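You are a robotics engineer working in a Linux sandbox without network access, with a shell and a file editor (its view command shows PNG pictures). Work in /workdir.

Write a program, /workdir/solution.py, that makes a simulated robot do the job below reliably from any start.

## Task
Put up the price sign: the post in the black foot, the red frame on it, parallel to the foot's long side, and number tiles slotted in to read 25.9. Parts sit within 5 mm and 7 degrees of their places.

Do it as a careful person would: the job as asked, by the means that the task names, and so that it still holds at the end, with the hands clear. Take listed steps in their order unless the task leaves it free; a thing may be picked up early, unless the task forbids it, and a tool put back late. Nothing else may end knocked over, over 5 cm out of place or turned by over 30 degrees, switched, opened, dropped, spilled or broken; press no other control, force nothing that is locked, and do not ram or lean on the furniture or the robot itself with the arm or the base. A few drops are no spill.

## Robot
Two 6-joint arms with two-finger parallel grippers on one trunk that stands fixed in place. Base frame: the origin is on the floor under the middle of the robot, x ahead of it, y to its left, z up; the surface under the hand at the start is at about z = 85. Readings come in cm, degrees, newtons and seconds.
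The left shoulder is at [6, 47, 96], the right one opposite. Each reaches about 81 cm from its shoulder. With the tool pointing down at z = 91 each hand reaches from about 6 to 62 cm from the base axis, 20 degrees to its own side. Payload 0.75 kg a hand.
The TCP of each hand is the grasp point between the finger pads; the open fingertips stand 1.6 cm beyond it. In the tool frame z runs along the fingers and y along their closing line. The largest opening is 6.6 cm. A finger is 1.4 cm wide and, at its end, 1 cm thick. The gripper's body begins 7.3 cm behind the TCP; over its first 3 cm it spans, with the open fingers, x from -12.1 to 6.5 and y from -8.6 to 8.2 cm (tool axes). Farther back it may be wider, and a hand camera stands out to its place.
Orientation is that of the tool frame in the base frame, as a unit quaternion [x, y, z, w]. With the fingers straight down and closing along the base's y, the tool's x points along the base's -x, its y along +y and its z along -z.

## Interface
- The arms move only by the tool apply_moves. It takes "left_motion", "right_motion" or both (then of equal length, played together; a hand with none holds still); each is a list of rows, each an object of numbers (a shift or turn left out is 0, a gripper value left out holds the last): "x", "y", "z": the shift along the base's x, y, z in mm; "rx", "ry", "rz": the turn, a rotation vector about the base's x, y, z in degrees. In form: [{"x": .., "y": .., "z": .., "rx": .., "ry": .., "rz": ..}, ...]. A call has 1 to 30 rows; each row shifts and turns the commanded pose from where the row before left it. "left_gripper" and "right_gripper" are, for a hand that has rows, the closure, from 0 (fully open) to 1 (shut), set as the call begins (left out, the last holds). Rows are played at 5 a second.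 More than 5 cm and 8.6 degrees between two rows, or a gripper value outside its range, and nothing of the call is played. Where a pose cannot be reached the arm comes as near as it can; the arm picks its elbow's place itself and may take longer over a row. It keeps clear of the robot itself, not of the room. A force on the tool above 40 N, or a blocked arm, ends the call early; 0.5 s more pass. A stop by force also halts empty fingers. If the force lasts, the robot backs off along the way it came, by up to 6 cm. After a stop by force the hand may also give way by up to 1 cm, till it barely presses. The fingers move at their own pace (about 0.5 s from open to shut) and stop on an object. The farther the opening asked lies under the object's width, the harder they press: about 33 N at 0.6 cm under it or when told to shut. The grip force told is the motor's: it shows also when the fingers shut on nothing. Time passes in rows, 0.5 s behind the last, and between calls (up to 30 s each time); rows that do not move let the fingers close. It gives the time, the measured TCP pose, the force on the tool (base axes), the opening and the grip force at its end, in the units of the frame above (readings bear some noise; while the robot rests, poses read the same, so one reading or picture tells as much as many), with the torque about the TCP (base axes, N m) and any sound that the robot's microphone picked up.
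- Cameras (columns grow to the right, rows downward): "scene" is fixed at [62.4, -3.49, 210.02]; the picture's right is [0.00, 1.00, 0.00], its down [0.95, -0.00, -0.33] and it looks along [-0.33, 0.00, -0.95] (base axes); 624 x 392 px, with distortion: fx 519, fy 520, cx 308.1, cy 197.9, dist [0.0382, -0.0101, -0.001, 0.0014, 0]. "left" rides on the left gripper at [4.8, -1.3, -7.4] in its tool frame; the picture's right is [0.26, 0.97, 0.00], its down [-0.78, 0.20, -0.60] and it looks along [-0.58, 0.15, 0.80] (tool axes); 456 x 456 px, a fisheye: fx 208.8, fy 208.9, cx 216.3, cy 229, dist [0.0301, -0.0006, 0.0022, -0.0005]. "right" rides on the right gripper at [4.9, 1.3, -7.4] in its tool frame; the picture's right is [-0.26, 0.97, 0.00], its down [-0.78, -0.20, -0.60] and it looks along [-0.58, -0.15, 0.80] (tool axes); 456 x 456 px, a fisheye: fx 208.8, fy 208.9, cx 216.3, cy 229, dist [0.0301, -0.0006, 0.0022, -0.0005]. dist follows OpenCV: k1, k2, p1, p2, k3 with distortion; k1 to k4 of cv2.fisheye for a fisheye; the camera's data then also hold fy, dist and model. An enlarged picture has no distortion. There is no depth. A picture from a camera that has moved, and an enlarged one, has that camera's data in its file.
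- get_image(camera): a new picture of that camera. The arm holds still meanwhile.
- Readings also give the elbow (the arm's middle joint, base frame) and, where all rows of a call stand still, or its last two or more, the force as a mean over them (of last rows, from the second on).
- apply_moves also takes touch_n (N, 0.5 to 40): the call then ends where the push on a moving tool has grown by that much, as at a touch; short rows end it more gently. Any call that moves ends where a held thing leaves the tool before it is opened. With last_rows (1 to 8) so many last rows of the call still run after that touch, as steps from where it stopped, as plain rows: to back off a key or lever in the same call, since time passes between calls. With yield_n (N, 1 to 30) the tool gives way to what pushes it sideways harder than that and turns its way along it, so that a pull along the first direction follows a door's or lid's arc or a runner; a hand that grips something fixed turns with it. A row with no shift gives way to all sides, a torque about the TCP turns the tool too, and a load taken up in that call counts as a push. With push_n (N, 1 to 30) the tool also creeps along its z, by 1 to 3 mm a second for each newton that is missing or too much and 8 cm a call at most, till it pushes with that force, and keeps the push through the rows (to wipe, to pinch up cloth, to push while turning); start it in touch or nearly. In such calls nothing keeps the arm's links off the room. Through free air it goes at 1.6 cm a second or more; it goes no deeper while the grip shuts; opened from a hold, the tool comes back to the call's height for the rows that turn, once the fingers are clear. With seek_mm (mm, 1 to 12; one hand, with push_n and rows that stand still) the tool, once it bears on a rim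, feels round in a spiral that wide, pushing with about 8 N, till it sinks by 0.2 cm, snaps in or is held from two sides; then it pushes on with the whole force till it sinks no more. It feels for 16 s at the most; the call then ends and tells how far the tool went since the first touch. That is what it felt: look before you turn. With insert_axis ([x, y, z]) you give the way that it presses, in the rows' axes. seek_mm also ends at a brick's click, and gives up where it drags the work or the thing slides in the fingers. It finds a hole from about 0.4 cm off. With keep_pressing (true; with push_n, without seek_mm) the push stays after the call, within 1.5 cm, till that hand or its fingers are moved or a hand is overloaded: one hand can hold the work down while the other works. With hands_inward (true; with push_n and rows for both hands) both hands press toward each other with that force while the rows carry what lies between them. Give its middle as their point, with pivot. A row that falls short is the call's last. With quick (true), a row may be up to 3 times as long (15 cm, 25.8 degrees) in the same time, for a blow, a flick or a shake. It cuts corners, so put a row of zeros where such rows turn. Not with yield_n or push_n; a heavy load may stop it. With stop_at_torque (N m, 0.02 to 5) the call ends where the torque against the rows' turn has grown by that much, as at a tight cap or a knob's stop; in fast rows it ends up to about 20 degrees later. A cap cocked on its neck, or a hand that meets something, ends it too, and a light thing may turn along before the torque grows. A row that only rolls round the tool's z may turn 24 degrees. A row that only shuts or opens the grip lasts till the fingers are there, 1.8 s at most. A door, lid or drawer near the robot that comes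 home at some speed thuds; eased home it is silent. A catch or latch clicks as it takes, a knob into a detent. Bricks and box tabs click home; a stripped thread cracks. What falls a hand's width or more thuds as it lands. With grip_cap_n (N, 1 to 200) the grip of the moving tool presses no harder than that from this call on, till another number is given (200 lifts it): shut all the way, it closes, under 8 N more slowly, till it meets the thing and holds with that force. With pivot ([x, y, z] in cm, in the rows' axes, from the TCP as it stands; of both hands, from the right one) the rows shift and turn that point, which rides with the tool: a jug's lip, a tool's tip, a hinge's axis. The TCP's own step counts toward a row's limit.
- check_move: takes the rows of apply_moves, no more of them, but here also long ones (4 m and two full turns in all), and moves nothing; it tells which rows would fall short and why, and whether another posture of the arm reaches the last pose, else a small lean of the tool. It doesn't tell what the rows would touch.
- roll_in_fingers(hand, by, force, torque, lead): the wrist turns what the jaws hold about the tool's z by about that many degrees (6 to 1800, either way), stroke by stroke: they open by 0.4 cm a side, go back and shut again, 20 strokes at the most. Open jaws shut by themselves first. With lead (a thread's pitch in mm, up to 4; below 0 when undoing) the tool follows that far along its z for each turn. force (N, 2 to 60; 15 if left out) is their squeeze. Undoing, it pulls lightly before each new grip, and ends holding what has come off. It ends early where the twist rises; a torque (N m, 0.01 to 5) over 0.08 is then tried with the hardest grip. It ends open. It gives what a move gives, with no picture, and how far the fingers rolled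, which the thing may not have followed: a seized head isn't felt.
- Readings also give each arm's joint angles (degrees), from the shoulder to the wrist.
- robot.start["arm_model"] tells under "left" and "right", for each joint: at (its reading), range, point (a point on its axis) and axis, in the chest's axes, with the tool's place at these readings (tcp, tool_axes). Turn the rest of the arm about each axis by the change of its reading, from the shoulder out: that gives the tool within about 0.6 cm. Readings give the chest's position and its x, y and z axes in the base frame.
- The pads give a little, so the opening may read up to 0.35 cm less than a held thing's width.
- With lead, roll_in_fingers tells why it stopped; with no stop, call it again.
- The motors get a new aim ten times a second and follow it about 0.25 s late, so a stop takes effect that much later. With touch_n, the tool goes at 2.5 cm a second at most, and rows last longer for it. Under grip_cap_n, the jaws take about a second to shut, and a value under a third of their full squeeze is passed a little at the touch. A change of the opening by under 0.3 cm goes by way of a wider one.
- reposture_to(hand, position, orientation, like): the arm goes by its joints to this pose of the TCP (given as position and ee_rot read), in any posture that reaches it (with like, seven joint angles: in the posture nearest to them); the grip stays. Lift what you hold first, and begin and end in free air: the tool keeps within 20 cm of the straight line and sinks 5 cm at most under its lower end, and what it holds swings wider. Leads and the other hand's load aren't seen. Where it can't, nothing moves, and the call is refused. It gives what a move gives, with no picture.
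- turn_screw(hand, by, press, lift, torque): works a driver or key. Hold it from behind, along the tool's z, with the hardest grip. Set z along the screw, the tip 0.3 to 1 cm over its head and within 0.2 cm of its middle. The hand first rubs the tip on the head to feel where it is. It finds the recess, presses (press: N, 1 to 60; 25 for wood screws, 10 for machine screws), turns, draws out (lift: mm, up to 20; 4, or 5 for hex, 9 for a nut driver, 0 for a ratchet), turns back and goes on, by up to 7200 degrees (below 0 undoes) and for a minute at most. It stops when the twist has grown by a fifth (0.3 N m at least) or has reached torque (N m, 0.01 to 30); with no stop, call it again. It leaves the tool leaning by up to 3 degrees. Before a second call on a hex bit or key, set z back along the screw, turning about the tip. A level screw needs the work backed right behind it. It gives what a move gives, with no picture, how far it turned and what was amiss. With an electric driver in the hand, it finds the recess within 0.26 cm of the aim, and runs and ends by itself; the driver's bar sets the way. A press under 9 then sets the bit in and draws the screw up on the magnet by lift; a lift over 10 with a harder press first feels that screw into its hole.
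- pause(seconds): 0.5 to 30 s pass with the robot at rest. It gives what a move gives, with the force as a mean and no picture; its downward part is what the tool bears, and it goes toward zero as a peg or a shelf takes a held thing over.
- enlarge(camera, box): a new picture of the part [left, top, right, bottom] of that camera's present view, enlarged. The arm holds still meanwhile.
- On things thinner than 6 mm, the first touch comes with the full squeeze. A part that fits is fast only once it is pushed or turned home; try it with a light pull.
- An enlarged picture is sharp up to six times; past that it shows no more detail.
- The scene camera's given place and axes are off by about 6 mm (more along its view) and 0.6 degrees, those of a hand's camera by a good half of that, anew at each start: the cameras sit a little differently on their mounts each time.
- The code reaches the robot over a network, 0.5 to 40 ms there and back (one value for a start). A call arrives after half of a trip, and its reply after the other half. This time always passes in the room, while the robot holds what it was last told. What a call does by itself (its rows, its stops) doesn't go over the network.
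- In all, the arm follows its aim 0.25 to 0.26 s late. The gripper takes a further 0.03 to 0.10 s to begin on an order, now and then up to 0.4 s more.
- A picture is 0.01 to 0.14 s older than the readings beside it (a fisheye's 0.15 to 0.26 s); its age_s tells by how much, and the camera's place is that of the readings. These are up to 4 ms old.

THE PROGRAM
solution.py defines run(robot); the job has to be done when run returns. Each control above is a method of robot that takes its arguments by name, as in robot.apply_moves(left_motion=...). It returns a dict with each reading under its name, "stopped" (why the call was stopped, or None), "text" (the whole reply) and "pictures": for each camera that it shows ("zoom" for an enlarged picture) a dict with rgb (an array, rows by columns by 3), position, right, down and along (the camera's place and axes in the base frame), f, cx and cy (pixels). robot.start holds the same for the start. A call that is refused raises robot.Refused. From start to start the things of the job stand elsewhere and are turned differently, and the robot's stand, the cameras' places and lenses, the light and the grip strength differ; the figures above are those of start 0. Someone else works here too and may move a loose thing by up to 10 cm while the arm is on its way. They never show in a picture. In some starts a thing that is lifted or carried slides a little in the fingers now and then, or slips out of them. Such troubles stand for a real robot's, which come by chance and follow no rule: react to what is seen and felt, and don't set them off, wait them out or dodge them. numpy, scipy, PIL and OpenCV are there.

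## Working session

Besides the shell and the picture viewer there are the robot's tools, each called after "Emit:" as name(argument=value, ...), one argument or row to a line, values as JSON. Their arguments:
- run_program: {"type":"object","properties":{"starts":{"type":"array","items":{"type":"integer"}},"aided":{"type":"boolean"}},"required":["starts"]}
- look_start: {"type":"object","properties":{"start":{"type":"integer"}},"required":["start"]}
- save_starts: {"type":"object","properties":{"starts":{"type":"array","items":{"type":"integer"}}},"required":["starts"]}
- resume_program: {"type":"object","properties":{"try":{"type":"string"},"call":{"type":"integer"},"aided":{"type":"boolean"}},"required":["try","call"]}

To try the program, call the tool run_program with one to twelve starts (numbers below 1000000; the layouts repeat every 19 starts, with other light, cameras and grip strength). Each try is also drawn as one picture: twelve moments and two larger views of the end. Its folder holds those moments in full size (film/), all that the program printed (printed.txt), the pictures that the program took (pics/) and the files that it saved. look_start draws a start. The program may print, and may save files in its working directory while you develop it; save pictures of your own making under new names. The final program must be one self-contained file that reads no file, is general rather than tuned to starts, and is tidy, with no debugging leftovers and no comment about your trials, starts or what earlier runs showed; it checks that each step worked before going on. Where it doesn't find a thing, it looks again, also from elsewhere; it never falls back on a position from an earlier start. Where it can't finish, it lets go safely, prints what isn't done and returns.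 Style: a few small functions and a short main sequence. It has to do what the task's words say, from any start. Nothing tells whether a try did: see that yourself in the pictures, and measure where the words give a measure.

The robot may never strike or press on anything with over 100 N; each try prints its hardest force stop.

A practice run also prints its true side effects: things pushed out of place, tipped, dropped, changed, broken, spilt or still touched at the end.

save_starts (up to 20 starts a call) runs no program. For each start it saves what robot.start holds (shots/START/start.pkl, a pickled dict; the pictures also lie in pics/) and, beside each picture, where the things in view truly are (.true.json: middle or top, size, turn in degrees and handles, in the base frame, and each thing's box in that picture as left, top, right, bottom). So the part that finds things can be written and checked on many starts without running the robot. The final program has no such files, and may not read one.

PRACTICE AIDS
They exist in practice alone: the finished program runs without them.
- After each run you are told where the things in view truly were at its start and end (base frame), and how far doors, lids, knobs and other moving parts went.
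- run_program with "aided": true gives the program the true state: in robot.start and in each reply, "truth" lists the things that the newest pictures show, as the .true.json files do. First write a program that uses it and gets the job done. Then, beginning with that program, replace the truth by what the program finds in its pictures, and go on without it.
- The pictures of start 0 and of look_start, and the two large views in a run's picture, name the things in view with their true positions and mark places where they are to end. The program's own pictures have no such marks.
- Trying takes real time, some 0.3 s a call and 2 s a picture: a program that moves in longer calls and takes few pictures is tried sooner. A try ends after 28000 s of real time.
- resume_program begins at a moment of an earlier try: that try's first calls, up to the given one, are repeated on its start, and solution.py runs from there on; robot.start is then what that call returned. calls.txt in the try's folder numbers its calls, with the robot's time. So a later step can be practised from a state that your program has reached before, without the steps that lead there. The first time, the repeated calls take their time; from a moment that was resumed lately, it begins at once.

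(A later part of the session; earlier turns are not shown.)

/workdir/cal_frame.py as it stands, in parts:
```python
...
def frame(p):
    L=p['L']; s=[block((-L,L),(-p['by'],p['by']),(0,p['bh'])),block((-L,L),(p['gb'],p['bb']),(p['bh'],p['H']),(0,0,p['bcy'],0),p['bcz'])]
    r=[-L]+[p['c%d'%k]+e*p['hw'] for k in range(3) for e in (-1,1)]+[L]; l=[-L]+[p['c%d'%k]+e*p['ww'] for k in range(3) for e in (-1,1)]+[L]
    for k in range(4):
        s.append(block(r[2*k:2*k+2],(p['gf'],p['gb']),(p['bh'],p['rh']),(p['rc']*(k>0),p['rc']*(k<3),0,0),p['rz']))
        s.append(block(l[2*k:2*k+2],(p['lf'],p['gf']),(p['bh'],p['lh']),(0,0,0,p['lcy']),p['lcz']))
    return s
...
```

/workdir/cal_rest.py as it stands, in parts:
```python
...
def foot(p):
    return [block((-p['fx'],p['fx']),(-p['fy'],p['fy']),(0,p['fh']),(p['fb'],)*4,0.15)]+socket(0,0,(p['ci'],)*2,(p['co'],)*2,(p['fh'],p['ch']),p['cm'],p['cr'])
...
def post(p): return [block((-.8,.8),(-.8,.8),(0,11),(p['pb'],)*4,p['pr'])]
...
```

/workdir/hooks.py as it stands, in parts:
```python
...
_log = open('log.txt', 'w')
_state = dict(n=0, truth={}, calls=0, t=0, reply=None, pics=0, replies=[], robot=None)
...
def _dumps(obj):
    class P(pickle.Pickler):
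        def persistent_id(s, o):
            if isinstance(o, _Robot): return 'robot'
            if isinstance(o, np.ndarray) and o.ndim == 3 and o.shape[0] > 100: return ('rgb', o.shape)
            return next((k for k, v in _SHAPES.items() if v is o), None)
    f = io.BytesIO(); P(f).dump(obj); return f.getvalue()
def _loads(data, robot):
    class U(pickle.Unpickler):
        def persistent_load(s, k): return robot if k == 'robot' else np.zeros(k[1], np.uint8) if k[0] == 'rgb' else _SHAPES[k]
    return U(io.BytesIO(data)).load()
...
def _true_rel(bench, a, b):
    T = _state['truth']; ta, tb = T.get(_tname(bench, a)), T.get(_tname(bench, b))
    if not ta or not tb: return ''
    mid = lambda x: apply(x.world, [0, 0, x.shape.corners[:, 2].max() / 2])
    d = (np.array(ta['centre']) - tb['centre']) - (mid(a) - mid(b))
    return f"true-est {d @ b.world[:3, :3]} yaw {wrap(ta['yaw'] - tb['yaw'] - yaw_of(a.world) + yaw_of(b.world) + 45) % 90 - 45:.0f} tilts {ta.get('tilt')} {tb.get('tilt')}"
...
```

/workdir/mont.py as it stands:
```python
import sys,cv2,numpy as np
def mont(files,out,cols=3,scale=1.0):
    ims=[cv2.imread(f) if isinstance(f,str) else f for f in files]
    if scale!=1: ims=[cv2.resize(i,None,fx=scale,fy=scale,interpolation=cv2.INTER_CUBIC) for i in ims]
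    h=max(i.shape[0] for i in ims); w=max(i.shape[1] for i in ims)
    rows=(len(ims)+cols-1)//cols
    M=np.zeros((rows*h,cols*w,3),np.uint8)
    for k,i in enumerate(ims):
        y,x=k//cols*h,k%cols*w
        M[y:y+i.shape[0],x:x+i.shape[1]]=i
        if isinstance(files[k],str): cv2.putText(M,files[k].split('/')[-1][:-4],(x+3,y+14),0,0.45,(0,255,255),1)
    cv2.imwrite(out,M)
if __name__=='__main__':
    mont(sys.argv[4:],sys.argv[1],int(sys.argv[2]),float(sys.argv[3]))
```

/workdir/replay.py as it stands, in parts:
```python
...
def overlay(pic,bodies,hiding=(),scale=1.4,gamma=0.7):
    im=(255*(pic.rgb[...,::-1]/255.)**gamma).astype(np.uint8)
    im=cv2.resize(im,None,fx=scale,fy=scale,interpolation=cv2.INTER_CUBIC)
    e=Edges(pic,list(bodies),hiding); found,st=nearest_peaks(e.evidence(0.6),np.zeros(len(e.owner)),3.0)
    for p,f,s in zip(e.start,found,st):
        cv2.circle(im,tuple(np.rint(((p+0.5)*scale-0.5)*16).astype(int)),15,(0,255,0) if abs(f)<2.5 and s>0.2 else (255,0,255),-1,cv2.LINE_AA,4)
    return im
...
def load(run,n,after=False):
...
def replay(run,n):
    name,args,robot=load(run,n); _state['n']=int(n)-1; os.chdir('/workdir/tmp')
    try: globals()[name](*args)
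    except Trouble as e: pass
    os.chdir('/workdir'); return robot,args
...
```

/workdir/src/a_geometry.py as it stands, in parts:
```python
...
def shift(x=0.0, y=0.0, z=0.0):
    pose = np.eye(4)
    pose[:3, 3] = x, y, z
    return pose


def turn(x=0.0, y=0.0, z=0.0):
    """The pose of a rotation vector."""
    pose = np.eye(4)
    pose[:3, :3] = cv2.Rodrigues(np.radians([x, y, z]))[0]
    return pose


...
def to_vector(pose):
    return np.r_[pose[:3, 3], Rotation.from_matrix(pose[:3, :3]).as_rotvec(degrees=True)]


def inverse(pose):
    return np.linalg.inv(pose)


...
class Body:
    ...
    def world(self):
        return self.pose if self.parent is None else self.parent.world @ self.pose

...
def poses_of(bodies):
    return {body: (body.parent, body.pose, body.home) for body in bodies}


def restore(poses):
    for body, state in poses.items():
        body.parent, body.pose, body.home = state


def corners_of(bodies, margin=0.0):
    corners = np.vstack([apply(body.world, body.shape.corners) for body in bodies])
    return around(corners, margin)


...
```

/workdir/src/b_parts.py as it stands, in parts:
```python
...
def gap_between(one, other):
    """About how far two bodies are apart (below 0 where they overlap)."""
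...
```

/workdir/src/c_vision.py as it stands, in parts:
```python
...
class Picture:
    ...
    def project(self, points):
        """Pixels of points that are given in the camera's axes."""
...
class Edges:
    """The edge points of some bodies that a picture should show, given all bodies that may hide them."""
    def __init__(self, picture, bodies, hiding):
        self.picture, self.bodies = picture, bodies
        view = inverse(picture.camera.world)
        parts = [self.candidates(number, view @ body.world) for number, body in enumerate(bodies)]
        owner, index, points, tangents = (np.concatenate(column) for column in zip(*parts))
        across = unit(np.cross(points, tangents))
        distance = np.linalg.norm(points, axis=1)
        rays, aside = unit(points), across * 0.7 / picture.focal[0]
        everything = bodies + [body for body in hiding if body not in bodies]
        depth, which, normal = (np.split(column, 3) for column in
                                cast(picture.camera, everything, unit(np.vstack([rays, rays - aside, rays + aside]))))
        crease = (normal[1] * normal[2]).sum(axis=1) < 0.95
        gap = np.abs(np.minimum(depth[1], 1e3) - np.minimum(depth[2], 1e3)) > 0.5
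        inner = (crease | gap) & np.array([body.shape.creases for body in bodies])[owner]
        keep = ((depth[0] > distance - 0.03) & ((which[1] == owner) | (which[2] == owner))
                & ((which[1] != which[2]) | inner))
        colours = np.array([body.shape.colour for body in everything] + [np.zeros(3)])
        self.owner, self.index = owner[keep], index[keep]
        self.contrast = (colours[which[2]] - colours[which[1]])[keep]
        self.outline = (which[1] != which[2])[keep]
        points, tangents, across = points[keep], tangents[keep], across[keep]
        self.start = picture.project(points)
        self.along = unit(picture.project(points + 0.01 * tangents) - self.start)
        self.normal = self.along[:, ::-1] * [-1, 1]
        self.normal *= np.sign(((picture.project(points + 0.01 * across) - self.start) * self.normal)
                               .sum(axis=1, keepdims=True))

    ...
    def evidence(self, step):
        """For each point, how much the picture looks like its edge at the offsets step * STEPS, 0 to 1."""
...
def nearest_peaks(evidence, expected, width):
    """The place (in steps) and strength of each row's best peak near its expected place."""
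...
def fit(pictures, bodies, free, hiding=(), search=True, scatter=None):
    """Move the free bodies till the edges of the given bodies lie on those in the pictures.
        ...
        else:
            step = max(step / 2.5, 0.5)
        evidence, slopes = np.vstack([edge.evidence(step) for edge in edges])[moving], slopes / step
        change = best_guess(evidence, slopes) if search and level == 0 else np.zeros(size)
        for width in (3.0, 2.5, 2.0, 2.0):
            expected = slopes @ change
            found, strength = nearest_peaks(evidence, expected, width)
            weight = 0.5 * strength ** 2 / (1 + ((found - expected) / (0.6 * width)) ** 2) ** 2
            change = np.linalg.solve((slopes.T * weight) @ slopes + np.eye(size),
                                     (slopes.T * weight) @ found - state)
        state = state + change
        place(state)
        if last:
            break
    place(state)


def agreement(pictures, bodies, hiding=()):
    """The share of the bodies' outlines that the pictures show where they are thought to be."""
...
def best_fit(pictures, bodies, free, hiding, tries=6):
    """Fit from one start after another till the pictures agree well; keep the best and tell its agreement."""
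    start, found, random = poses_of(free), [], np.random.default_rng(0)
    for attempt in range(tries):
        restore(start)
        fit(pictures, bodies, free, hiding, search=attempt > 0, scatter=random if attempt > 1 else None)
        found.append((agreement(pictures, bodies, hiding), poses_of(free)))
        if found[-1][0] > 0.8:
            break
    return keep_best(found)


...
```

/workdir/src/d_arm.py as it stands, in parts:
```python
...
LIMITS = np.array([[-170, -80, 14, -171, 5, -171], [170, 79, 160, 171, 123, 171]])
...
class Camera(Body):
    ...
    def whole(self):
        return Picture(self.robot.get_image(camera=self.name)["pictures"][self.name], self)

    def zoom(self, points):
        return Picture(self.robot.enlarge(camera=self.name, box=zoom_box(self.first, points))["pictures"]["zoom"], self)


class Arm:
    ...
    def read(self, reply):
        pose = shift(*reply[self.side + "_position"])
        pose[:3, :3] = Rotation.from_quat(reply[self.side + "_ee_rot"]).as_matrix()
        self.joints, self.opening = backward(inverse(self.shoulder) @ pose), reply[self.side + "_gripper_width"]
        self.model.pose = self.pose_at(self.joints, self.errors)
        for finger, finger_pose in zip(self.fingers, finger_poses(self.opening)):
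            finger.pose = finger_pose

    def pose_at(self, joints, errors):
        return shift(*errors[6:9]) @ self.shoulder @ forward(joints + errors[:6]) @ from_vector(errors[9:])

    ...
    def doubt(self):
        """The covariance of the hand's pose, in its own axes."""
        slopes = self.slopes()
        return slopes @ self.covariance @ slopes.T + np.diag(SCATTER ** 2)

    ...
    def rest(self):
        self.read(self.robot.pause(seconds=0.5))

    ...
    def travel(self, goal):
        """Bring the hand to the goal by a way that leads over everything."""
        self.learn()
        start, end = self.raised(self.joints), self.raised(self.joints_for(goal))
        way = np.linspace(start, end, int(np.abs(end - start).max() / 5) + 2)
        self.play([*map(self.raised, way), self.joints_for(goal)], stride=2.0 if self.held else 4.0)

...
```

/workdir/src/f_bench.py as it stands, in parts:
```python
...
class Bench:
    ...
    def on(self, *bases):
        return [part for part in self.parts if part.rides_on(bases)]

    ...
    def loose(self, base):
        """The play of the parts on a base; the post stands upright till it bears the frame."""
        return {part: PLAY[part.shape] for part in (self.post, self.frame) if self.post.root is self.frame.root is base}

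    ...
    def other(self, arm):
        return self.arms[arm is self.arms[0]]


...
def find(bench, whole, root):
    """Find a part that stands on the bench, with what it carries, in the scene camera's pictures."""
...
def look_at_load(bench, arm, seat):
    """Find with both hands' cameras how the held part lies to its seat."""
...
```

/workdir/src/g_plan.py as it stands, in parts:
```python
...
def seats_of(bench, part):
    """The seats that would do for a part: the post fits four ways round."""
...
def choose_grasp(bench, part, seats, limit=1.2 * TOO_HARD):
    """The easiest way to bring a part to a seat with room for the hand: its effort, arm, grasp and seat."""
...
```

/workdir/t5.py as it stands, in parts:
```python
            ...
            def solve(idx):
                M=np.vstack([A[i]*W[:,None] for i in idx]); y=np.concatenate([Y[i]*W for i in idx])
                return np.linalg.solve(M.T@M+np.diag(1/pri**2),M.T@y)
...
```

```bash
cd /workdir && sed -n 9,20p runs/030_start25/log.txt | cut -c1-220; sed -n 44,53p runs/030_start25/calls.txt; grep -n -B3 -A12 "out of reach, appr" runs/030_start27/log.txt | cut -c1-200; cat > t12.py <<'E'
from replay import *
import replay,re
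L=open('runs/030_start25/log.txt').read()
name,args,robot=load('030_start25',9,True); b=args[0]; print('foot',to_vector(b.foot.world),'frame',to_vector(b.frame.world)); print(replay._state['truth']['sign foot'])
name,args,robot=load('030_start25',10); b=args[0]; a=b.arms[0]; print(to_vector(a.hand.world),a.joints,to_vector(b.foot.world)); print(replay._state['truth']['sign foot'])
n=int(re.findall(r's(\d+) survey',open('runs/030_start27/log.txt').read())[2])
name,args,robot=load('030_start27',n); b=args[0]; a=b.arms[0]; print(to_vector(a.hand.world),a.joints,to_vector(b.frame.world),b.bare)
print([ (g, gap_between(a.hand,p)) for g,p in (('frame',b.frame),('post',b.post))], corners_of([a.hand]).max(0),corners_of([a.hand]).min(0))
E
python t12.py
```

```text
[27 47s] s006 look left frame [-0.03 -0.13 -0.09 -0.35  0.96  0.07] 58/85
[30 60s]   see right aside 1 tilt 35 dist 17 strain 0.00
[33 60s] s007 look right holder [-0.33  0.19  0.14  0.21  0.34  0.00] 79/89
[34 67s] PLAN 180 [('foot', [-4.0, -2.0], 0)] 8s
[34 67s] GRASP foot left x 0.0 heading -90 tilt 30 strain 0.00
[39 82s] s008 look left foot [ 0.11 -0.08 -0.09 -0.20  0.51  0.26] 100/100
[43 89s] s009 look left foot [-0.15  0.58  0.51  0.03 -0.87  1.94] 51/71
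[51 111s] TEXT stopped in row 11 (left hand): the force on the tool passed its limit at 50 N (the readings are from after the stop); the commanded pose is now the measured one ['stops so far: 1, the hardest at 50 N', 'st
[51 111s] TROUBLE the left arm stopped: stopped in row 11 (left hand): the force on the tool passed its limit at 50 N (the readings are from after the stop); the commanded pose is now the measured one
[52 112s] TEXT None ['stops so far: 1, the hardest at 50 N']
[53 114s] TEXT None ['stops so far: 1, the hardest at 50 N']
[60 121s] s010 survey ('foot', [36.6, 2.6], 72) ('frame', [36.9, 26.0], 149) ('holder', [39.3, -17.6], -57) [ 23.20 -30.06  50.40  39.20]
44 92.3 s apply_moves
45 96.3 s apply_moves
46 97.8 s apply_moves
47 101.8 s apply_moves
48 103.3 s apply_moves
49 107.2 s apply_moves
50 108.8 s apply_moves
51 111.3 s apply_moves
52 112.3 s pause
53 113.5 s apply_moves
28-[98 225s]   inspect post [ 0.93  0.92 -0.05] true-est [0.10 0.01 0.00] yaw 0 tilts 0 0
29-[98 225s] PLAN 0 [] 0s
30-[98 225s] GRASP frame left x 3.7 heading 0 tilt 25 strain 1.01
31:[102 247s] TEXT None ['left hand out of reach, approached as far as the arm can: row 25 (row 25: joint 5 at its end (1 is at the shoulder); short by 1.1 cm and 1.0 degrees)']
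32-[102 247s] TROUBLE the left arm stopped: out of reach
33-[103 248s] TEXT stopped (left hand): the force on the tool passed its limit at 40 N (the readings are from after the stop); the commanded pose is now the measured one ['stops so far: 1, the hardest
34-[104 249s] TEXT None ['stops so far: 1, the hardest at 40 N']
35-[105 250s] TEXT None ['stops so far: 1, the hardest at 40 N']
36-[112 260s] s016 survey ('foot', [42.6, 5.1], -94) ('frame', [50.0, 23.3], 168) ('holder', [41.6, -17.1], -87) [ 34.00 -31.20  61.60  26.21]
37-[112 260s] PLAN 0 [] 0s
38-[112 260s] GRASP frame left x 3.7 heading 0 tilt 30 strain 0.96
39-[118 278s] s017 look left frame [-0.26 -0.50 -0.00 -0.68  0.21  0.68] 89/45
40-[124 290s] s018 look left frame [ 0.01 -0.41 -0.32 -0.76  0.05  0.56] 88/97
41-[126 296s]   held 1.06 [ 0.05  0.00 -0.21  0.00 -0.01  0.00]
42-[131 317s]   see right aside 11 tilt 50 dist 21 strain 0.62
43-[136 318s] s019 load frame off [-0.22 -0.19  2.02 -0.63  0.14  0.43] grip [ 0.17 -0.02 -0.13  0.39 -5.36 -0.07] 96/100/92/100 74/100/99/91 true-est [ 0.33  0.10 -0.17] yaw 1 tilts 2 0
foot [38.46  7.06 85.00  0.00  0.00 69.15] frame [ 36.95  25.80  85.00   0.00   0.00 149.39]
{'name': 'sign foot', 'centre': [36.7, 3.2, 86.9], 'size': [13.0, 10.0, 3.8], 'yaw': 72.0, 'tilt': 0, 'foot_top_z': [85.0, 88.8]}
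[ 38.14   7.19  90.20  27.24 147.55  -7.20] [-56.15  32.69  84.90  24.14  44.78 -57.35] [38.46  7.06 85.00  0.00  0.00 69.15]
{'name': 'sign foot', 'centre': [36.7, 3.2, 86.9], 'size': [13.0, 10.0, 3.8], 'yaw': 72.0, 'tilt': 0, 'foot_top_z': [85.0, 88.8]}
[ 49.56  22.81 101.37 176.90 -17.42 -27.17] [-28.45  58.18  15.17  -7.63 119.78 160.91] [ 49.95  23.27  85.00   0.00   0.00 168.06] (array([ 34.00, -31.20]), array([61.60, 26.21]))
[('frame', np.float64(12.638720556799239)), ('post', np.float64(10.315893973498152))] [ 61.76  33.37 125.75] [ 38.77  13.39 105.34]
```

```bash
cd /workdir && python - <<'E'
import pickle
s=pickle.load(open('shots/0/start.pkl','rb'))
m=s['arm_model']['left']
for j in m['joints'] if 'joints' in m else m.items(): print(j)
print(s['left_joint angles'])
E
cat > t12.py <<'E'
from replay import *
import replay,re
b=replay._loads(open(sorted(glob.glob('runs/030_start27/r098.pkl'))[0],'rb').read(),None); arm=b.arms[0]
print(arm.errors, arm.joints)
_,arm,grasp,seat=choose_grasp(b,b.frame,seats_of(b,b.frame))
def play(path,stride=4):
    for p in path: print(p, to_vector(arm.pose_at(np.clip(p,*LIMITS),arm.errors))[:3])
arm.play=play
arm.travel(shift(z=4) @ b.frame.world @ grasp @ shift(z=-8)); print(arm.aims-arm.joints)
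E
python t12.py | tail -12; python mont.py tmp/a.jpg 2 1 runs/030_start27/film/0[34]*.png
```

```text
('at', [50.01, 6.22, 0.01, 81.78, -0.01, 93.22, 49.84])
('range', [[-175.0, 175.0], [-104.0, 70.0], [0.0, 0.0], [2.0, 178.0], [-175.0, 175.0], [-105.0, 126.0], [-175.0, 175.0]])
('point', [[6.0, 47.0, -4.81], [6.0, 47.0, 0.0], [6.0, 47.0, 0.0], [11.89, 39.98, 29.18], [24.74, 24.66, 29.88], [31.16, 17.01, 30.23], [31.02, 17.18, 19.75]])
('axis', [[0.0, 0.0, -1.0], [0.7661, 0.6427, 0.0], [0.0, 0.0, 0.0], [0.7661, 0.6427, 0.0], [-0.6423, 0.7656, -0.0349], [0.7661, 0.6427, 0.0002], [0.0135, -0.0165, 0.9998]])
('slides', [False, False, False, False, False, False, False])
('tcp', [30.9, 17.34, 10.26])
('tool_axes', [[-0.9999, 0.002, 0.0128], [0.0022, 0.9999, 0.0165], [-0.0127, 0.0165, -0.9998]])
[50.0, 6.2, 0.0, 81.8, 0.0, 93.2, 49.8]
[-38.23  34.20  39.61   4.36 111.83 116.25] [ 42.19  22.68 109.61]
[-37.08  35.11  38.12   2.92 113.12 121.16] [ 42.45  22.95 109.64]
[-35.94  35.98  36.74   1.48 114.34 126.07] [ 42.71  23.23 109.64]
[-34.79  36.83  35.48   0.03 115.47 130.98] [ 42.97  23.53 109.62]
[-33.64  37.63  34.34  -1.41 116.51 135.91] [ 43.23  23.85 109.58]
[-32.49  38.40  33.34  -2.84 117.46 140.86] [ 43.49  24.18 109.52]
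[-31.34  39.11  32.47  -4.26 118.32 145.83] [ 43.74  24.54 109.44]
[-30.20  39.79  31.73  -5.67 119.10 150.84] [ 43.99  24.91 109.34]
[-29.05  40.48  30.88  -7.06 119.96 155.87] [ 44.24  25.30 109.29]
[-27.90  41.08  29.80  -8.46 121.00 160.88] [ 44.45  25.72 109.42]
[-27.90  57.92  15.69  -8.16 127.57 161.38] [ 48.68  23.71 101.72]
[-0.02  1.24 -0.63  0.42  0.55 -1.23]
```

```bash
cd /workdir && cat > t14.py <<'E'
from replay import *
import replay,re
replay._log=open('/dev/null','w')
def measures(picture,bodies,hiding):
    edges=Edges(picture,bodies,hiding)
    step=max(0.6,0.04*picture.focal[0]/np.linalg.norm((bodies[0].world-picture.camera.world)[:3,3]))
    found,strength=nearest_peaks(edges.evidence(step),np.zeros(len(edges.owner)),3.0)
    hit=((np.abs(found)<2.5)&(strength>0.2))[edges.outline]
    ax=np.array([np.abs(bodies[0].world[:3,:3].T@bodies[o].world[:3,:3]@bodies[o].shape.tangents[i]).argmax() for o,i in zip(edges.owner,edges.index)],int)[edges.outline]
    return [hit.mean() if len(hit) else 0]+[v for k in range(3) for v in (hit[ax==k].sum(),(ax==k).sum())]
rng=np.random.default_rng(int(sys.argv[1])); out=[]
runs=sorted(glob.glob('runs/02[5-7]*')+glob.glob('runs/030*'))[int(sys.argv[1])::2]
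for run in runs:
    L=open(run+'/log.txt').read(); run=os.path.basename(run)
    for n in map(int,re.findall(r's(\d+) look \w+ \w+ \[.*\] \d+/\d+',L)):
        name,args,robot=load(run,n,True); bench,arm,base,focus=args
        pic=arm.camera.whole(); true=inverse(arm.hand.world)@base.world
        m=measures(pic,bench.on(base),bench.bodies); out.append((run,n,base.name,len(bench.on(base)),'after',0,m))
        if rng.random()<0.45:
            name,args,robot=load(run,n); bench,arm,base,focus=args; arm.rest(); pic=arm.camera.whole()
            d=rng.uniform(1.5,7); a=np.radians(rng.choice([0,90,180,270])+rng.normal()*12)
            base.pose=base.pose@shift(d*np.cos(a),d*np.sin(a))@turn(z=rng.normal()*4)
            free={arm.hand:arm.doubt(),**bench.loose(base)}
            fit([pic],[p for p in bench.parts if p.root in bench.parts],free,bench.bodies)
            best_fit([pic],bench.on(base),free,bench.bodies)
            err=np.linalg.norm((inverse(true)@inverse(arm.hand.world)@base.world)[:3,3])
            out.append((run,n,base.name,len(bench.on(base)),'moved',err,measures(pic,bench.on(base),bench.bodies)))
    pickle.dump(out,open(f'tmp/m{sys.argv[1]}.pkl','wb'))
E
(OMP_NUM_THREADS=1 timeout 560 python t14.py 0 & OMP_NUM_THREADS=1 timeout 560 python t14.py 1; wait) 2>&1 | tail -5
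cat > t15.py <<'E'
import pickle,numpy as np
R=pickle.load(open('tmp/m0.pkl','rb'))+pickle.load(open('tmp/m1.pkl','rb'))
np.set_printoptions(precision=2,suppress=True,linewidth=200)
def f(m,k): 
    h,n=np.array(m[1::2]),np.array(m[2::2]); return ((h+k*m[0])/(n+k)).min()
for name in('foot','frame','holder'):
    good=[r for r in R if r[2]==name and r[4]=='after']; bad=[r for r in R if r[2]==name and r[4]=='moved' and r[5]>0.5]
    print(name,len(good),len(bad),'absorbed',sum(r[2]==name and r[4]=='moved' and r[5]<=0.5 for r in R))
    for lab,g in(('all',lambda m:m[0]),('min5',lambda m:f(m,5))):
        print('  ',lab,'good',np.sort([g(r[6]) for r in good])[:12],'bad',np.sort([g(r[6]) for r in bad])[::-1][:12])
E
python t15.py
```

```text
foot 237 90 absorbed 13
   all good [0.39 0.39 0.4  0.5  0.51 0.54 0.57 0.58 0.62 0.64 0.65 0.67] bad [0.98 0.95 0.85 0.83 0.83 0.79 0.76 0.75 0.72 0.71 0.7  0.61]
   min5 good [0.07 0.13 0.14 0.15 0.18 0.22 0.25 0.32 0.36 0.37 0.38 0.39] bad [0.97 0.92 0.76 0.73 0.7  0.67 0.65 0.63 0.59 0.5  0.46 0.46]
frame 106 39 absorbed 5
   all good [0.45 0.48 0.52 0.54 0.55 0.55 0.56 0.57 0.57 0.58 0.58 0.59] bad [0.86 0.82 0.8  0.72 0.62 0.6  0.59 0.56 0.54 0.53 0.45 0.45]
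   min5 good [0.3  0.31 0.33 0.4  0.4  0.41 0.42 0.43 0.43 0.45 0.47 0.48] bad [0.79 0.59 0.54 0.51 0.45 0.43 0.42 0.34 0.3  0.27 0.26 0.23]
holder 244 110 absorbed 6
   all good [0.63 0.66 0.67 0.68 0.68 0.7  0.71 0.72 0.73 0.73 0.73 0.73] bad [0.64 0.63 0.62 0.62 0.59 0.59 0.57 0.55 0.55 0.54 0.53 0.53]
   min5 good [0.34 0.41 0.46 0.46 0.46 0.47 0.49 0.53 0.54 0.55 0.55 0.55] bad [0.55 0.53 0.46 0.44 0.44 0.44 0.43 0.42 0.42 0.42 0.41 0.41]
```

```bash
cd /workdir && python replay.py 030_start23 19; grep -A3 "s008" runs/030_start29/log.txt | cut -c1-150
```

```text
[0 0s] s019 load frame off [-0.13 -0.07  1.17 -0.70  0.55 -0.19] grip [ 0.06  0.03  0.08  0.96  0.97 -0.12] 85/39/69/17 70/75/100/76 true-est [ 0.05  0.60 -0.22] yaw 1 tilts 1 0
[39 80s] s008 look right foot [ 0.14 -0.16  0.06 -0.14 -0.53 -0.57] 95/5
[43 87s] s009 look right foot [ 0.67 -0.15 -0.22 -0.08 -0.94  0.03] 76/45
[45 95s]   held 2.78 [ 0.15  0.00  0.15  0.00 -0.09  0.00]
[55 115s] s010 survey ('foot', [34.7, -1.3], 119) ('frame', [37.1, 20.8], 4) ('holder', [34.0, -23.7], -84) [ 23.20 -35.88  50.00  34.40]
```

View /workdir/tmp/a.jpg

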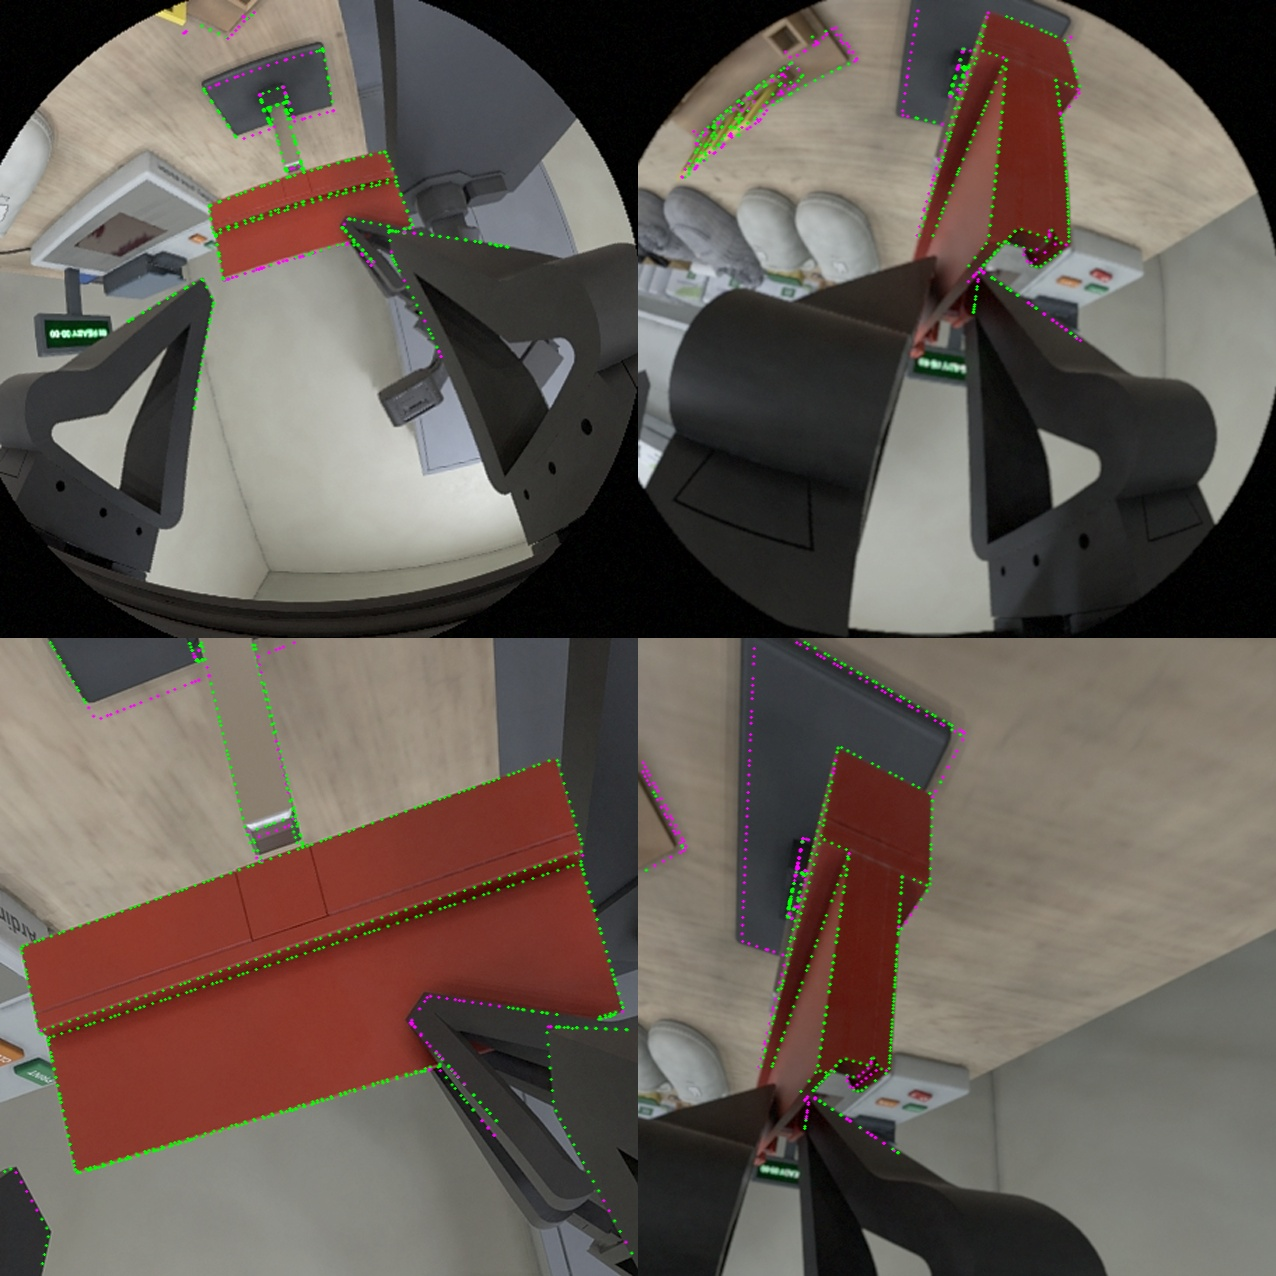

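```bash
cd /workdir && sed -i 's/        if found\[-1\]\[0\] > 0.8:/        if found[-1][0] > 0.95:/' src/c_vision.py && cat > t16.py <<'E'
"""replay all load looks; print true-est errors"""
from replay import *
import replay,re,io
k=int(sys.argv[1]); out=[]
runs=sorted(sum((glob.glob(f'runs/{p}*') for p in sys.argv[3:]),[]))
jobs=[(os.path.basename(run),int(m.group(1)),m.group(0)) for run in runs for m in re.finditer(r's(\d+) load .*',open(run+'/log.txt').read())][k::2]
for run,n,old in jobs:
    replay._log=io.StringIO(); t=replay._time.time()
    try: replay.replay(run,n)
    except Exception as e: print(run,n,repr(e)); os.chdir('/workdir'); continue
    out.append((run,n,old,replay._log.getvalue().strip(),replay._time.time()-t))
    pickle.dump(out,open(f'tmp/{sys.argv[2]}{k}.pkl','wb'))
E
cat > t17.py <<'E'
import pickle,numpy as np,re,sys
R=pickle.load(open(f'tmp/{sys.argv[1]}0.pkl','rb'))+pickle.load(open(f'tmp/{sys.argv[1]}1.pkl','rb'))
np.set_printoptions(precision=2,suppress=True,linewidth=200)
def e(l):
    m=re.search(r'true-est \[(.*?)\]',l); return np.array(m.group(1).split(),float) if m else np.full(3,np.nan)
for name in('post','frame','tile'):
    rs=[r for r in R if 'load '+name in r[2]]
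    for lab,i in(('old',2),('new',3)):
        E=np.array([e(r[i]) for r in rs]); h=np.abs(E[:,:2]).max(1)
        print(name,lab,len(rs),'rms',np.sqrt(np.nanmean(E**2,0)),'worst',np.sort(h)[::-1][:10],'z',np.sort(np.abs(E[:,2]))[::-1][:4])
print('time',np.mean([r[4] for r in R]))
for r in R:
    v=e(r[3])
    if not np.abs(v[:2]).max()<0.2 or abs(v[2])>0.45: print(r[0],r[1],r[3][r[3].find('load'):][:10],r[3][r[3].find('grip'):][:130])
E
cat > par.sh <<'E'
#!/bin/sh
s=$1; shift
OMP_NUM_THREADS=1 python $s 0 "$@" & OMP_NUM_THREADS=1 python $s 1 "$@"; wait
E
chmod +x par.sh; ./par.sh t16.py a 030 2>&1 | tail; python t17.py a
```

```text
post old 24 rms [0.05 0.05 0.14] worst [0.13 0.13 0.1  0.09 0.09 0.07 0.07 0.07 0.07 0.06] z [0.22 0.21 0.21 0.2 ]
post new 24 rms [0.04 0.06 0.14] worst [0.13 0.13 0.11 0.1  0.09 0.07 0.07 0.07 0.07 0.06] z [0.22 0.21 0.2  0.2 ]
frame old 30 rms [0.09 0.18 0.21] worst [0.6  0.4  0.34 0.33 0.32 0.27 0.22 0.17 0.14 0.14] z [0.4  0.37 0.36 0.36]
frame new 30 rms [0.09 0.23 0.21] worst [0.79 0.6  0.48 0.4  0.34 0.33 0.27 0.22 0.17 0.14] z [0.4  0.37 0.36 0.34]
tile old 75 rms [0.06 0.07 0.16] worst [0.24 0.21 0.19 0.14 0.13 0.12 0.12 0.12 0.12 0.11] z [0.81 0.72 0.25 0.24]
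tile new 75 rms [0.06 0.07 0.16] worst [0.24 0.21 0.19 0.15 0.13 0.12 0.12 0.12 0.11 0.11] z [0.81 0.72 0.24 0.21]
time 4.366910041764725
030_start23 18 load frame grip [0.05 0.02 0.05 0.87 0.73 0.06] 85/57/99/51 78/70/82/74 true-est [ 0.04  0.40 -0.18] yaw 0 tilts 2 0
030_start23 20 load frame grip [ 0.06  0.02  0.06  0.98  0.73 -0.19] 81/64/70/61 77/79/94/84 true-est [-0.02  0.79 -0.31] yaw 1 tilts 0 0
030_start23 22 load frame grip [ 0.06  0.03  0.07  0.92  1.01 -0.26] 84/91/97/93 82/70/99/71 true-est [-0.01  0.27 -0.20] yaw 1 tilts 1 0
030_start27 25 load tile  grip [-0.23 -0.02  0.32 -0.33  2.46 -0.27] 89/76/98/76 54/76/56/82 true-est [ 0.11  0.03 -0.81] yaw -0 tilts 4 0
030_start29 24 load tile  grip [-0.08 -0.00 -0.09 -1.03 -1.16 -0.58] 75/65/47/80 75/91/26/100 true-est [ 0.24 -0.10 -0.01] yaw 0 tilts 2 0
030_start29 26 load tile  grip [-0.11  0.00 -0.23 -0.66 -0.78 -0.26] 64/38/73/87 47/93/90/100 true-est [ 0.09 -0.21 -0.18] yaw -0 tilts 1 0
030_start23 19 load frame grip [ 0.06  0.03  0.08  0.96  0.97 -0.12] 85/39/68/16 70/76/100/76 true-est [ 0.05  0.60 -0.22] yaw 1 tilts 1 0
030_start23 21 load frame grip [ 0.06  0.02  0.07  1.03  0.96 -0.19] 84/69/66/56 73/79/100/81 true-est [ 0.03  0.48 -0.20] yaw 1 tilts 0 0
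030_start27 19 load frame grip [ 0.17 -0.02 -0.13  0.39 -5.36 -0.07] 96/100/92/100 74/100/99/91 true-est [ 0.33  0.10 -0.17] yaw 1 tilts 2 0
030_start27 21 load frame grip [ 0.15 -0.02 -0.12  0.47 -5.32 -0.12] 99/79/92/66 66/97/93/89 true-est [ 0.22  0.11 -0.16] yaw -0 tilts 0 0
030_start27 26 load tile  grip [ 0.02 -0.01  0.47 -0.33  3.36 -0.22] 90/75/69/81 67/79/78/78 true-est [ 0.03  0.06 -0.72] yaw -0 tilts 1 0
030_start29 18 load frame grip [0.17 0.01 0.09 0.66 0.02 0.12] 89/72/90/68 73/69/99/74 true-est [-0.07  0.34 -0.40] yaw -0 tilts 2 0
```

```bash
cd /workdir && cat > t12.py <<'E'
from replay import *
import replay,re
name,args,robot=load('030_start23',19); bench,arm,seat=args; w=bench.other(arm); arm.rest()
pic=w.camera.whole(); z=w.camera.zoom(corners_of([bench.post])); base=bench.on(bench.foot); free={w.hand:w.doubt()}; start=poses_of(free); rng=np.random.default_rng(1)
print(np.sqrt(np.diag(w.doubt())), to_vector(w.hand.pose))
res=[]
for k in range(10):
    restore(start); fit([pic],base,free,bench.bodies,search=k>0,scatter=rng if k>1 else None)
    print(to_vector(w.hand.pose),'%.2f %.2f %.2f'%(agreement([pic],base,bench.bodies),agreement([pic],[bench.foot],bench.bodies),agreement([z],base,bench.bodies))); res.append(poses_of(free))
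restore(start)
a=overlay(pic,base,bench.bodies,6)[100:900,750:1550]
w.hand.pose=np.eye(4); fit([pic],base,free,bench.bodies); print(to_vector(w.hand.pose),agreement([pic],base,bench.bodies))
b=overlay(pic,base,bench.bodies,6)[100:900,750:1550]
cv2.imwrite('tmp/a.jpg',np.hstack([a,b]))
E
python t12.py
```

```text
[0.36 0.37 0.35 0.75 0.75 0.73] [ 0.12  0.19 -0.27  0.35 -0.39 -0.05]
[-0.02  0.20  0.13  0.00 -0.01 -0.09] 0.79 0.73 0.72
[ 0.13  0.15  0.03 -0.17  0.45 -0.20] 0.86 0.75 0.79
[-0.02  0.20  0.13  0.00 -0.01 -0.09] 0.78 0.73 0.72
[-0.02  0.20  0.13  0.00 -0.01 -0.09] 0.78 0.73 0.72
[ 0.12  0.16  0.00 -0.17  0.49 -0.24] 0.86 0.76 0.84
[ 0.12  0.16  0.01 -0.16  0.48 -0.21] 0.86 0.76 0.82
[ 0.12  0.17 -0.00 -0.16  0.47 -0.27] 0.86 0.76 0.83
[ 0.12  0.16  0.02 -0.17  0.46 -0.22] 0.86 0.76 0.83
[ 0.12  0.15  0.03 -0.17  0.47 -0.19] 0.85 0.75 0.78
[ 0.12  0.14  0.01 -0.19  0.47 -0.22] 0.85 0.74 0.83
[-0.02  0.20  0.13  0.00 -0.01 -0.09] 0.7894736842105263
```

View /workdir/tmp/a.jpg

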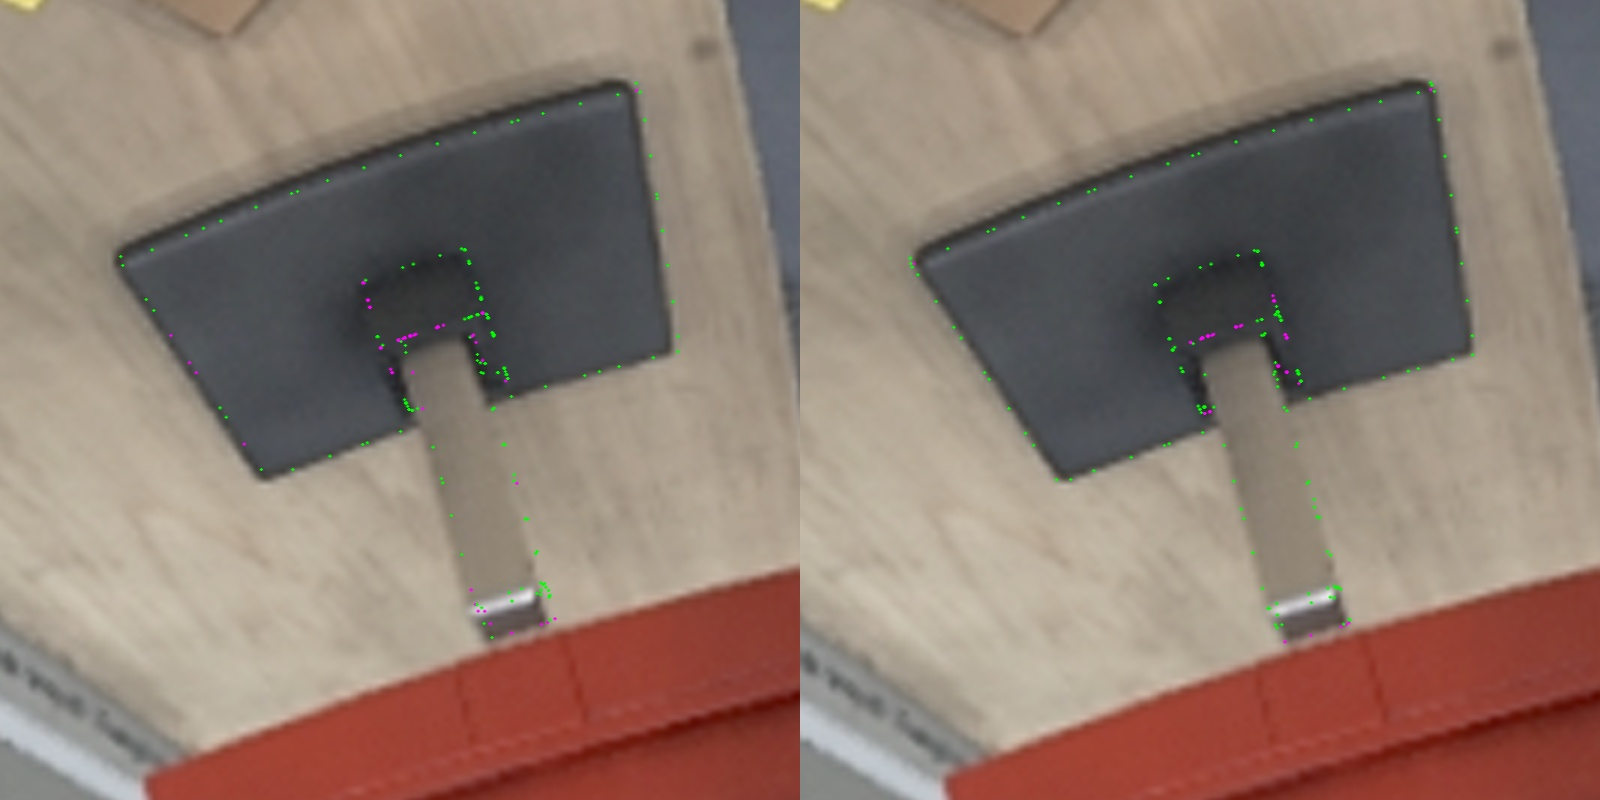

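```bash
cd /workdir && cat > t12.py <<'E'
from replay import *
import replay,re
name,args,robot=load('030_start23',int(sys.argv[1])); bench,arm,seat=args; w=bench.other(arm)
f0=replay.fit
def f(pics,bodies,free,*a,**k):
    f0(pics,bodies,free,*a,**k)
    print(len(pics),[b.name for b in bodies][:4],k.get('search',1),'W',to_vector(w.hand.pose),'H',to_vector(arm.hand.pose),'P',to_vector(bench.post.pose)[3:5],replay._true_rel(bench,arm.held,seat.parent)[8:30])
replay.fit=f
os.chdir('tmp'); look_at_load(bench,arm,seat)
E
python t12.py 19
```

```text
1 ['foot', 'holder', 'post', 'tile'] 1 W [ 0.12  0.14  0.05 -0.20  0.46 -0.21] H [ 0.26 -0.37 -0.66 -0.44  0.54 -0.80] P [0.00 0.00]  [ 0.04  0.48 -0.20] y
1 ['foot', 'post'] False W [ 0.13  0.15  0.03 -0.18  0.44 -0.20] H [ 0.26 -0.37 -0.66 -0.44  0.54 -0.80] P [0.00 0.00]  [ 0.04  0.48 -0.20] y
1 ['foot', 'post'] True W [-0.02  0.20  0.13  0.00 -0.01 -0.09] H [ 0.26 -0.37 -0.66 -0.44  0.54 -0.80] P [0.00 0.00]  [ 0.04  0.48 -0.20] y
1 ['foot', 'post'] True W [-0.02  0.21  0.13  0.01 -0.01 -0.10] H [ 0.26 -0.37 -0.66 -0.44  0.54 -0.80] P [0.00 0.00]  [ 0.04  0.48 -0.20] y
1 ['foot', 'post'] True W [ 0.12  0.15  0.02 -0.17  0.47 -0.20] H [ 0.26 -0.37 -0.66 -0.44  0.54 -0.80] P [0.00 0.00]  [ 0.04  0.48 -0.20] y
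1 ['foot', 'post'] True W [-0.02  0.20  0.13  0.00 -0.01 -0.09] H [ 0.26 -0.37 -0.66 -0.44  0.54 -0.80] P [0.00 0.00]  [ 0.04  0.48 -0.20] y
1 ['foot', 'post'] True W [-0.02  0.20  0.13  0.01 -0.01 -0.09] H [ 0.26 -0.37 -0.66 -0.44  0.54 -0.80] P [0.00 0.00]  [ 0.04  0.48 -0.20] y
2 ['foot', 'post', 'frame', 'finger'] 1 W [ 0.12  0.15  0.02 -0.17  0.47 -0.20] H [ 0.46 -0.24 -0.47 -0.03 -0.06 -0.71] P [0.00 0.00]  [0.04 0.38 0.03] yaw 
2 ['foot', 'post', 'frame'] False W [ 0.12  0.15  0.02 -0.17  0.47 -0.20] H [ 0.47 -0.15 -0.46  0.31 -0.04 -0.71] P [0.00 0.00]  [0.04 0.34 0.11] yaw 
4 ['foot', 'post', 'frame'] False W [-0.06  0.43 -0.29  0.50  1.18  0.14] H [ 0.29 -0.49 -0.70 -0.60 -0.16  0.07] P [0.00 0.00]  [ 0.05  0.60 -0.22] y
[0 0s] s001 load frame off [-0.13 -0.07  1.17 -0.69  0.56 -0.19] grip [ 0.06  0.03  0.08  0.96  0.97 -0.12] 85/39/68/16 70/76/100/76 true-est [ 0.05  0.60 -0.22] yaw 1 tilts 1 0
```

```bash
cd /workdir && cat > t18.py <<'E'
"""cache the state before the last joint fit of each load look"""
from replay import *
import replay,re,io
k=int(sys.argv[1]); os.makedirs('tmp/cache',exist_ok=True)
runs=sorted(sum((glob.glob(f'runs/{p}*') for p in sys.argv[2:]),[]))
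jobs=[(os.path.basename(run),int(m.group(1)),m.group(2)) for run in runs for m in re.finditer(r's(\d+) load (\w+)',open(run+'/log.txt').read())][k::2]
replay._log=io.StringIO(); f0=replay.fit
class Done(Exception): pass
for run,n,what in jobs:
    out=f'/workdir/tmp/cache/{what}_{run}_{n}.pkl'
    if os.path.exists(out): continue
    name,args,robot=load(run,n); bench,arm,seat=args
    if not hasattr(bench,'setbacks'): bench.setbacks=0
    def f(pics,*a,**k):
        if len(pics)==4:
            pickle.dump((replay._dumps((bench,arm,seat,pics)),[p.rgb for p in pics],replay._state['truth']),open(out,'wb')); raise Done
        f0(pics,*a,**k)
    replay.fit=f; os.chdir('tmp')
    try: look_at_load(*args)
    except (Done,Trouble): pass
    os.chdir('/workdir')
E
timeout 575 ./par.sh t18.py 030 027 026 025; ls tmp/cache | wc -l
```

```text
287
```

```bash
cd /workdir && cat > t19.py <<'E'
from replay import *
import replay,re,io
k=int(sys.argv[1]); names=sys.argv[2].split(','); variants=sys.argv[3:]
src=open('src/c_vision.py').read()
src=src.replace('''        self.start = picture.project(points)
''','''        self.start = picture.project(points)
        self.scale = picture.focal[0] / distance[keep]
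        eid = np.array([bodies[o].shape.a[i]*1000+bodies[o].shape.b[i]+1e6*o for o,i in zip(self.owner,self.index)])
        _, inv, cnt = np.unique(eid, return_inverse=True, return_counts=True); self.count = cnt[inv]
''').replace('''            change = np.linalg.solve(''','''            sc = np.concatenate([e.scale for e in edges])[moving]; cn = np.concatenate([e.count for e in edges])[moving]
            weight = weight * P['w'] / (1 + (P['m'] * sc / (1.4*step)) ** 2 * cn ** P['c'])
            change = np.linalg.solve(''')
G=dict(vars(replay)); G['P']=P={}; exec(src,G)
files=sorted(f for n in names for f in glob.glob(f'tmp/cache/{n}_*'))[k::2]
out={}
for f in files:
    data,rgbs,truth=pickle.load(open(f,'rb')); replay._state['truth']=truth
    for v in variants:
        P.clear(); P.update(m=0,c=0,w=1,gy=0.015,gr=0.6,gz=0.5,search=False,lean=0,twice=0); P.update(eval('dict(%s)'%v))
        bench,arm,seat,pics=replay._loads(data,None)
        for p,r in zip(pics,rgbs): p.rgb=r
        w=bench.other(arm); base=bench.on(seat.root)
        free={arm.hand:arm.doubt(),arm.grip:[0.4,P['gy'],0.4,P['gr'],4,P['gz']],w.hand:w.doubt()}|bench.loose(seat.root)
        for _ in range(1+P['twice']): G['fit'](pics,[*base,arm.held],free,bench.bodies,search=P['search'])
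        m=re.search(r'true-est \[(.*?)\]',replay._true_rel(bench,arm.held,seat.parent))
        out[f,v]=np.array(m.group(1).split(),float) if m else np.full(3,np.nan)
pickle.dump(out,open(f'tmp/v{k}.pkl','wb'))
E
cat > t20.py <<'E'
import pickle,numpy as np
R={**pickle.load(open('tmp/v0.pkl','rb')),**pickle.load(open('tmp/v1.pkl','rb'))}
np.set_printoptions(precision=2,suppress=True,linewidth=200)
for name in('post','frame','tile'):
  for v in dict.fromkeys(k[1] for k in R):
    E=np.array([e for (f,u),e in R.items() if u==v and '/'+name in f])
    if len(E): h=np.abs(E[:,:2]).max(1); print('%-5s %-34s'%(name,v),len(E),'rms',np.sqrt(np.nanmean(E**2,0)).round(3).tolist(),'worst',np.sort(h)[::-1][:9])
E
time timeout 575 ./par.sh t19.py frame "" "gy=0.08,gr=1.5,gz=1.2" "m=0.03,c=1" "m=0.03,c=0.5" "m=0.03,c=1,w=3" "m=0.03,c=1,gy=0.08,gr=1.5,gz=1.2" "m=0.06,c=0"; python t20.py
```

```text
frame                                    61 rms [0.087, 0.187, 0.196] worst [0.79 0.6  0.48 0.4  0.34 0.34 0.33 0.28 0.27]
frame gy=0.08,gr=1.5,gz=1.2              61 rms [0.089, 0.177, 0.192] worst [0.76 0.58 0.44 0.38 0.34 0.33 0.26 0.24 0.24]
frame m=0.03,c=1                         61 rms [0.075, 0.128, 0.151] worst [0.69 0.32 0.25 0.24 0.22 0.19 0.19 0.18 0.18]
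frame m=0.03,c=0.5                       61 rms [0.074, 0.144, 0.165] worst [0.72 0.36 0.32 0.32 0.26 0.24 0.2  0.19 0.19]
frame m=0.03,c=1,w=3                     61 rms [0.076, 0.147, 0.154] worst [0.76 0.39 0.35 0.26 0.25 0.23 0.23 0.21 0.21]
frame m=0.03,c=1,gy=0.08,gr=1.5,gz=1.2   61 rms [0.078, 0.133, 0.146] worst [0.7  0.37 0.27 0.25 0.23 0.2  0.19 0.19 0.18]
frame m=0.06,c=0                         61 rms [0.071, 0.147, 0.185] worst [0.69 0.37 0.36 0.32 0.28 0.26 0.26 0.19 0.19]
real	4m25.982s
user	8m14.072s
sys	0m6.901s
```

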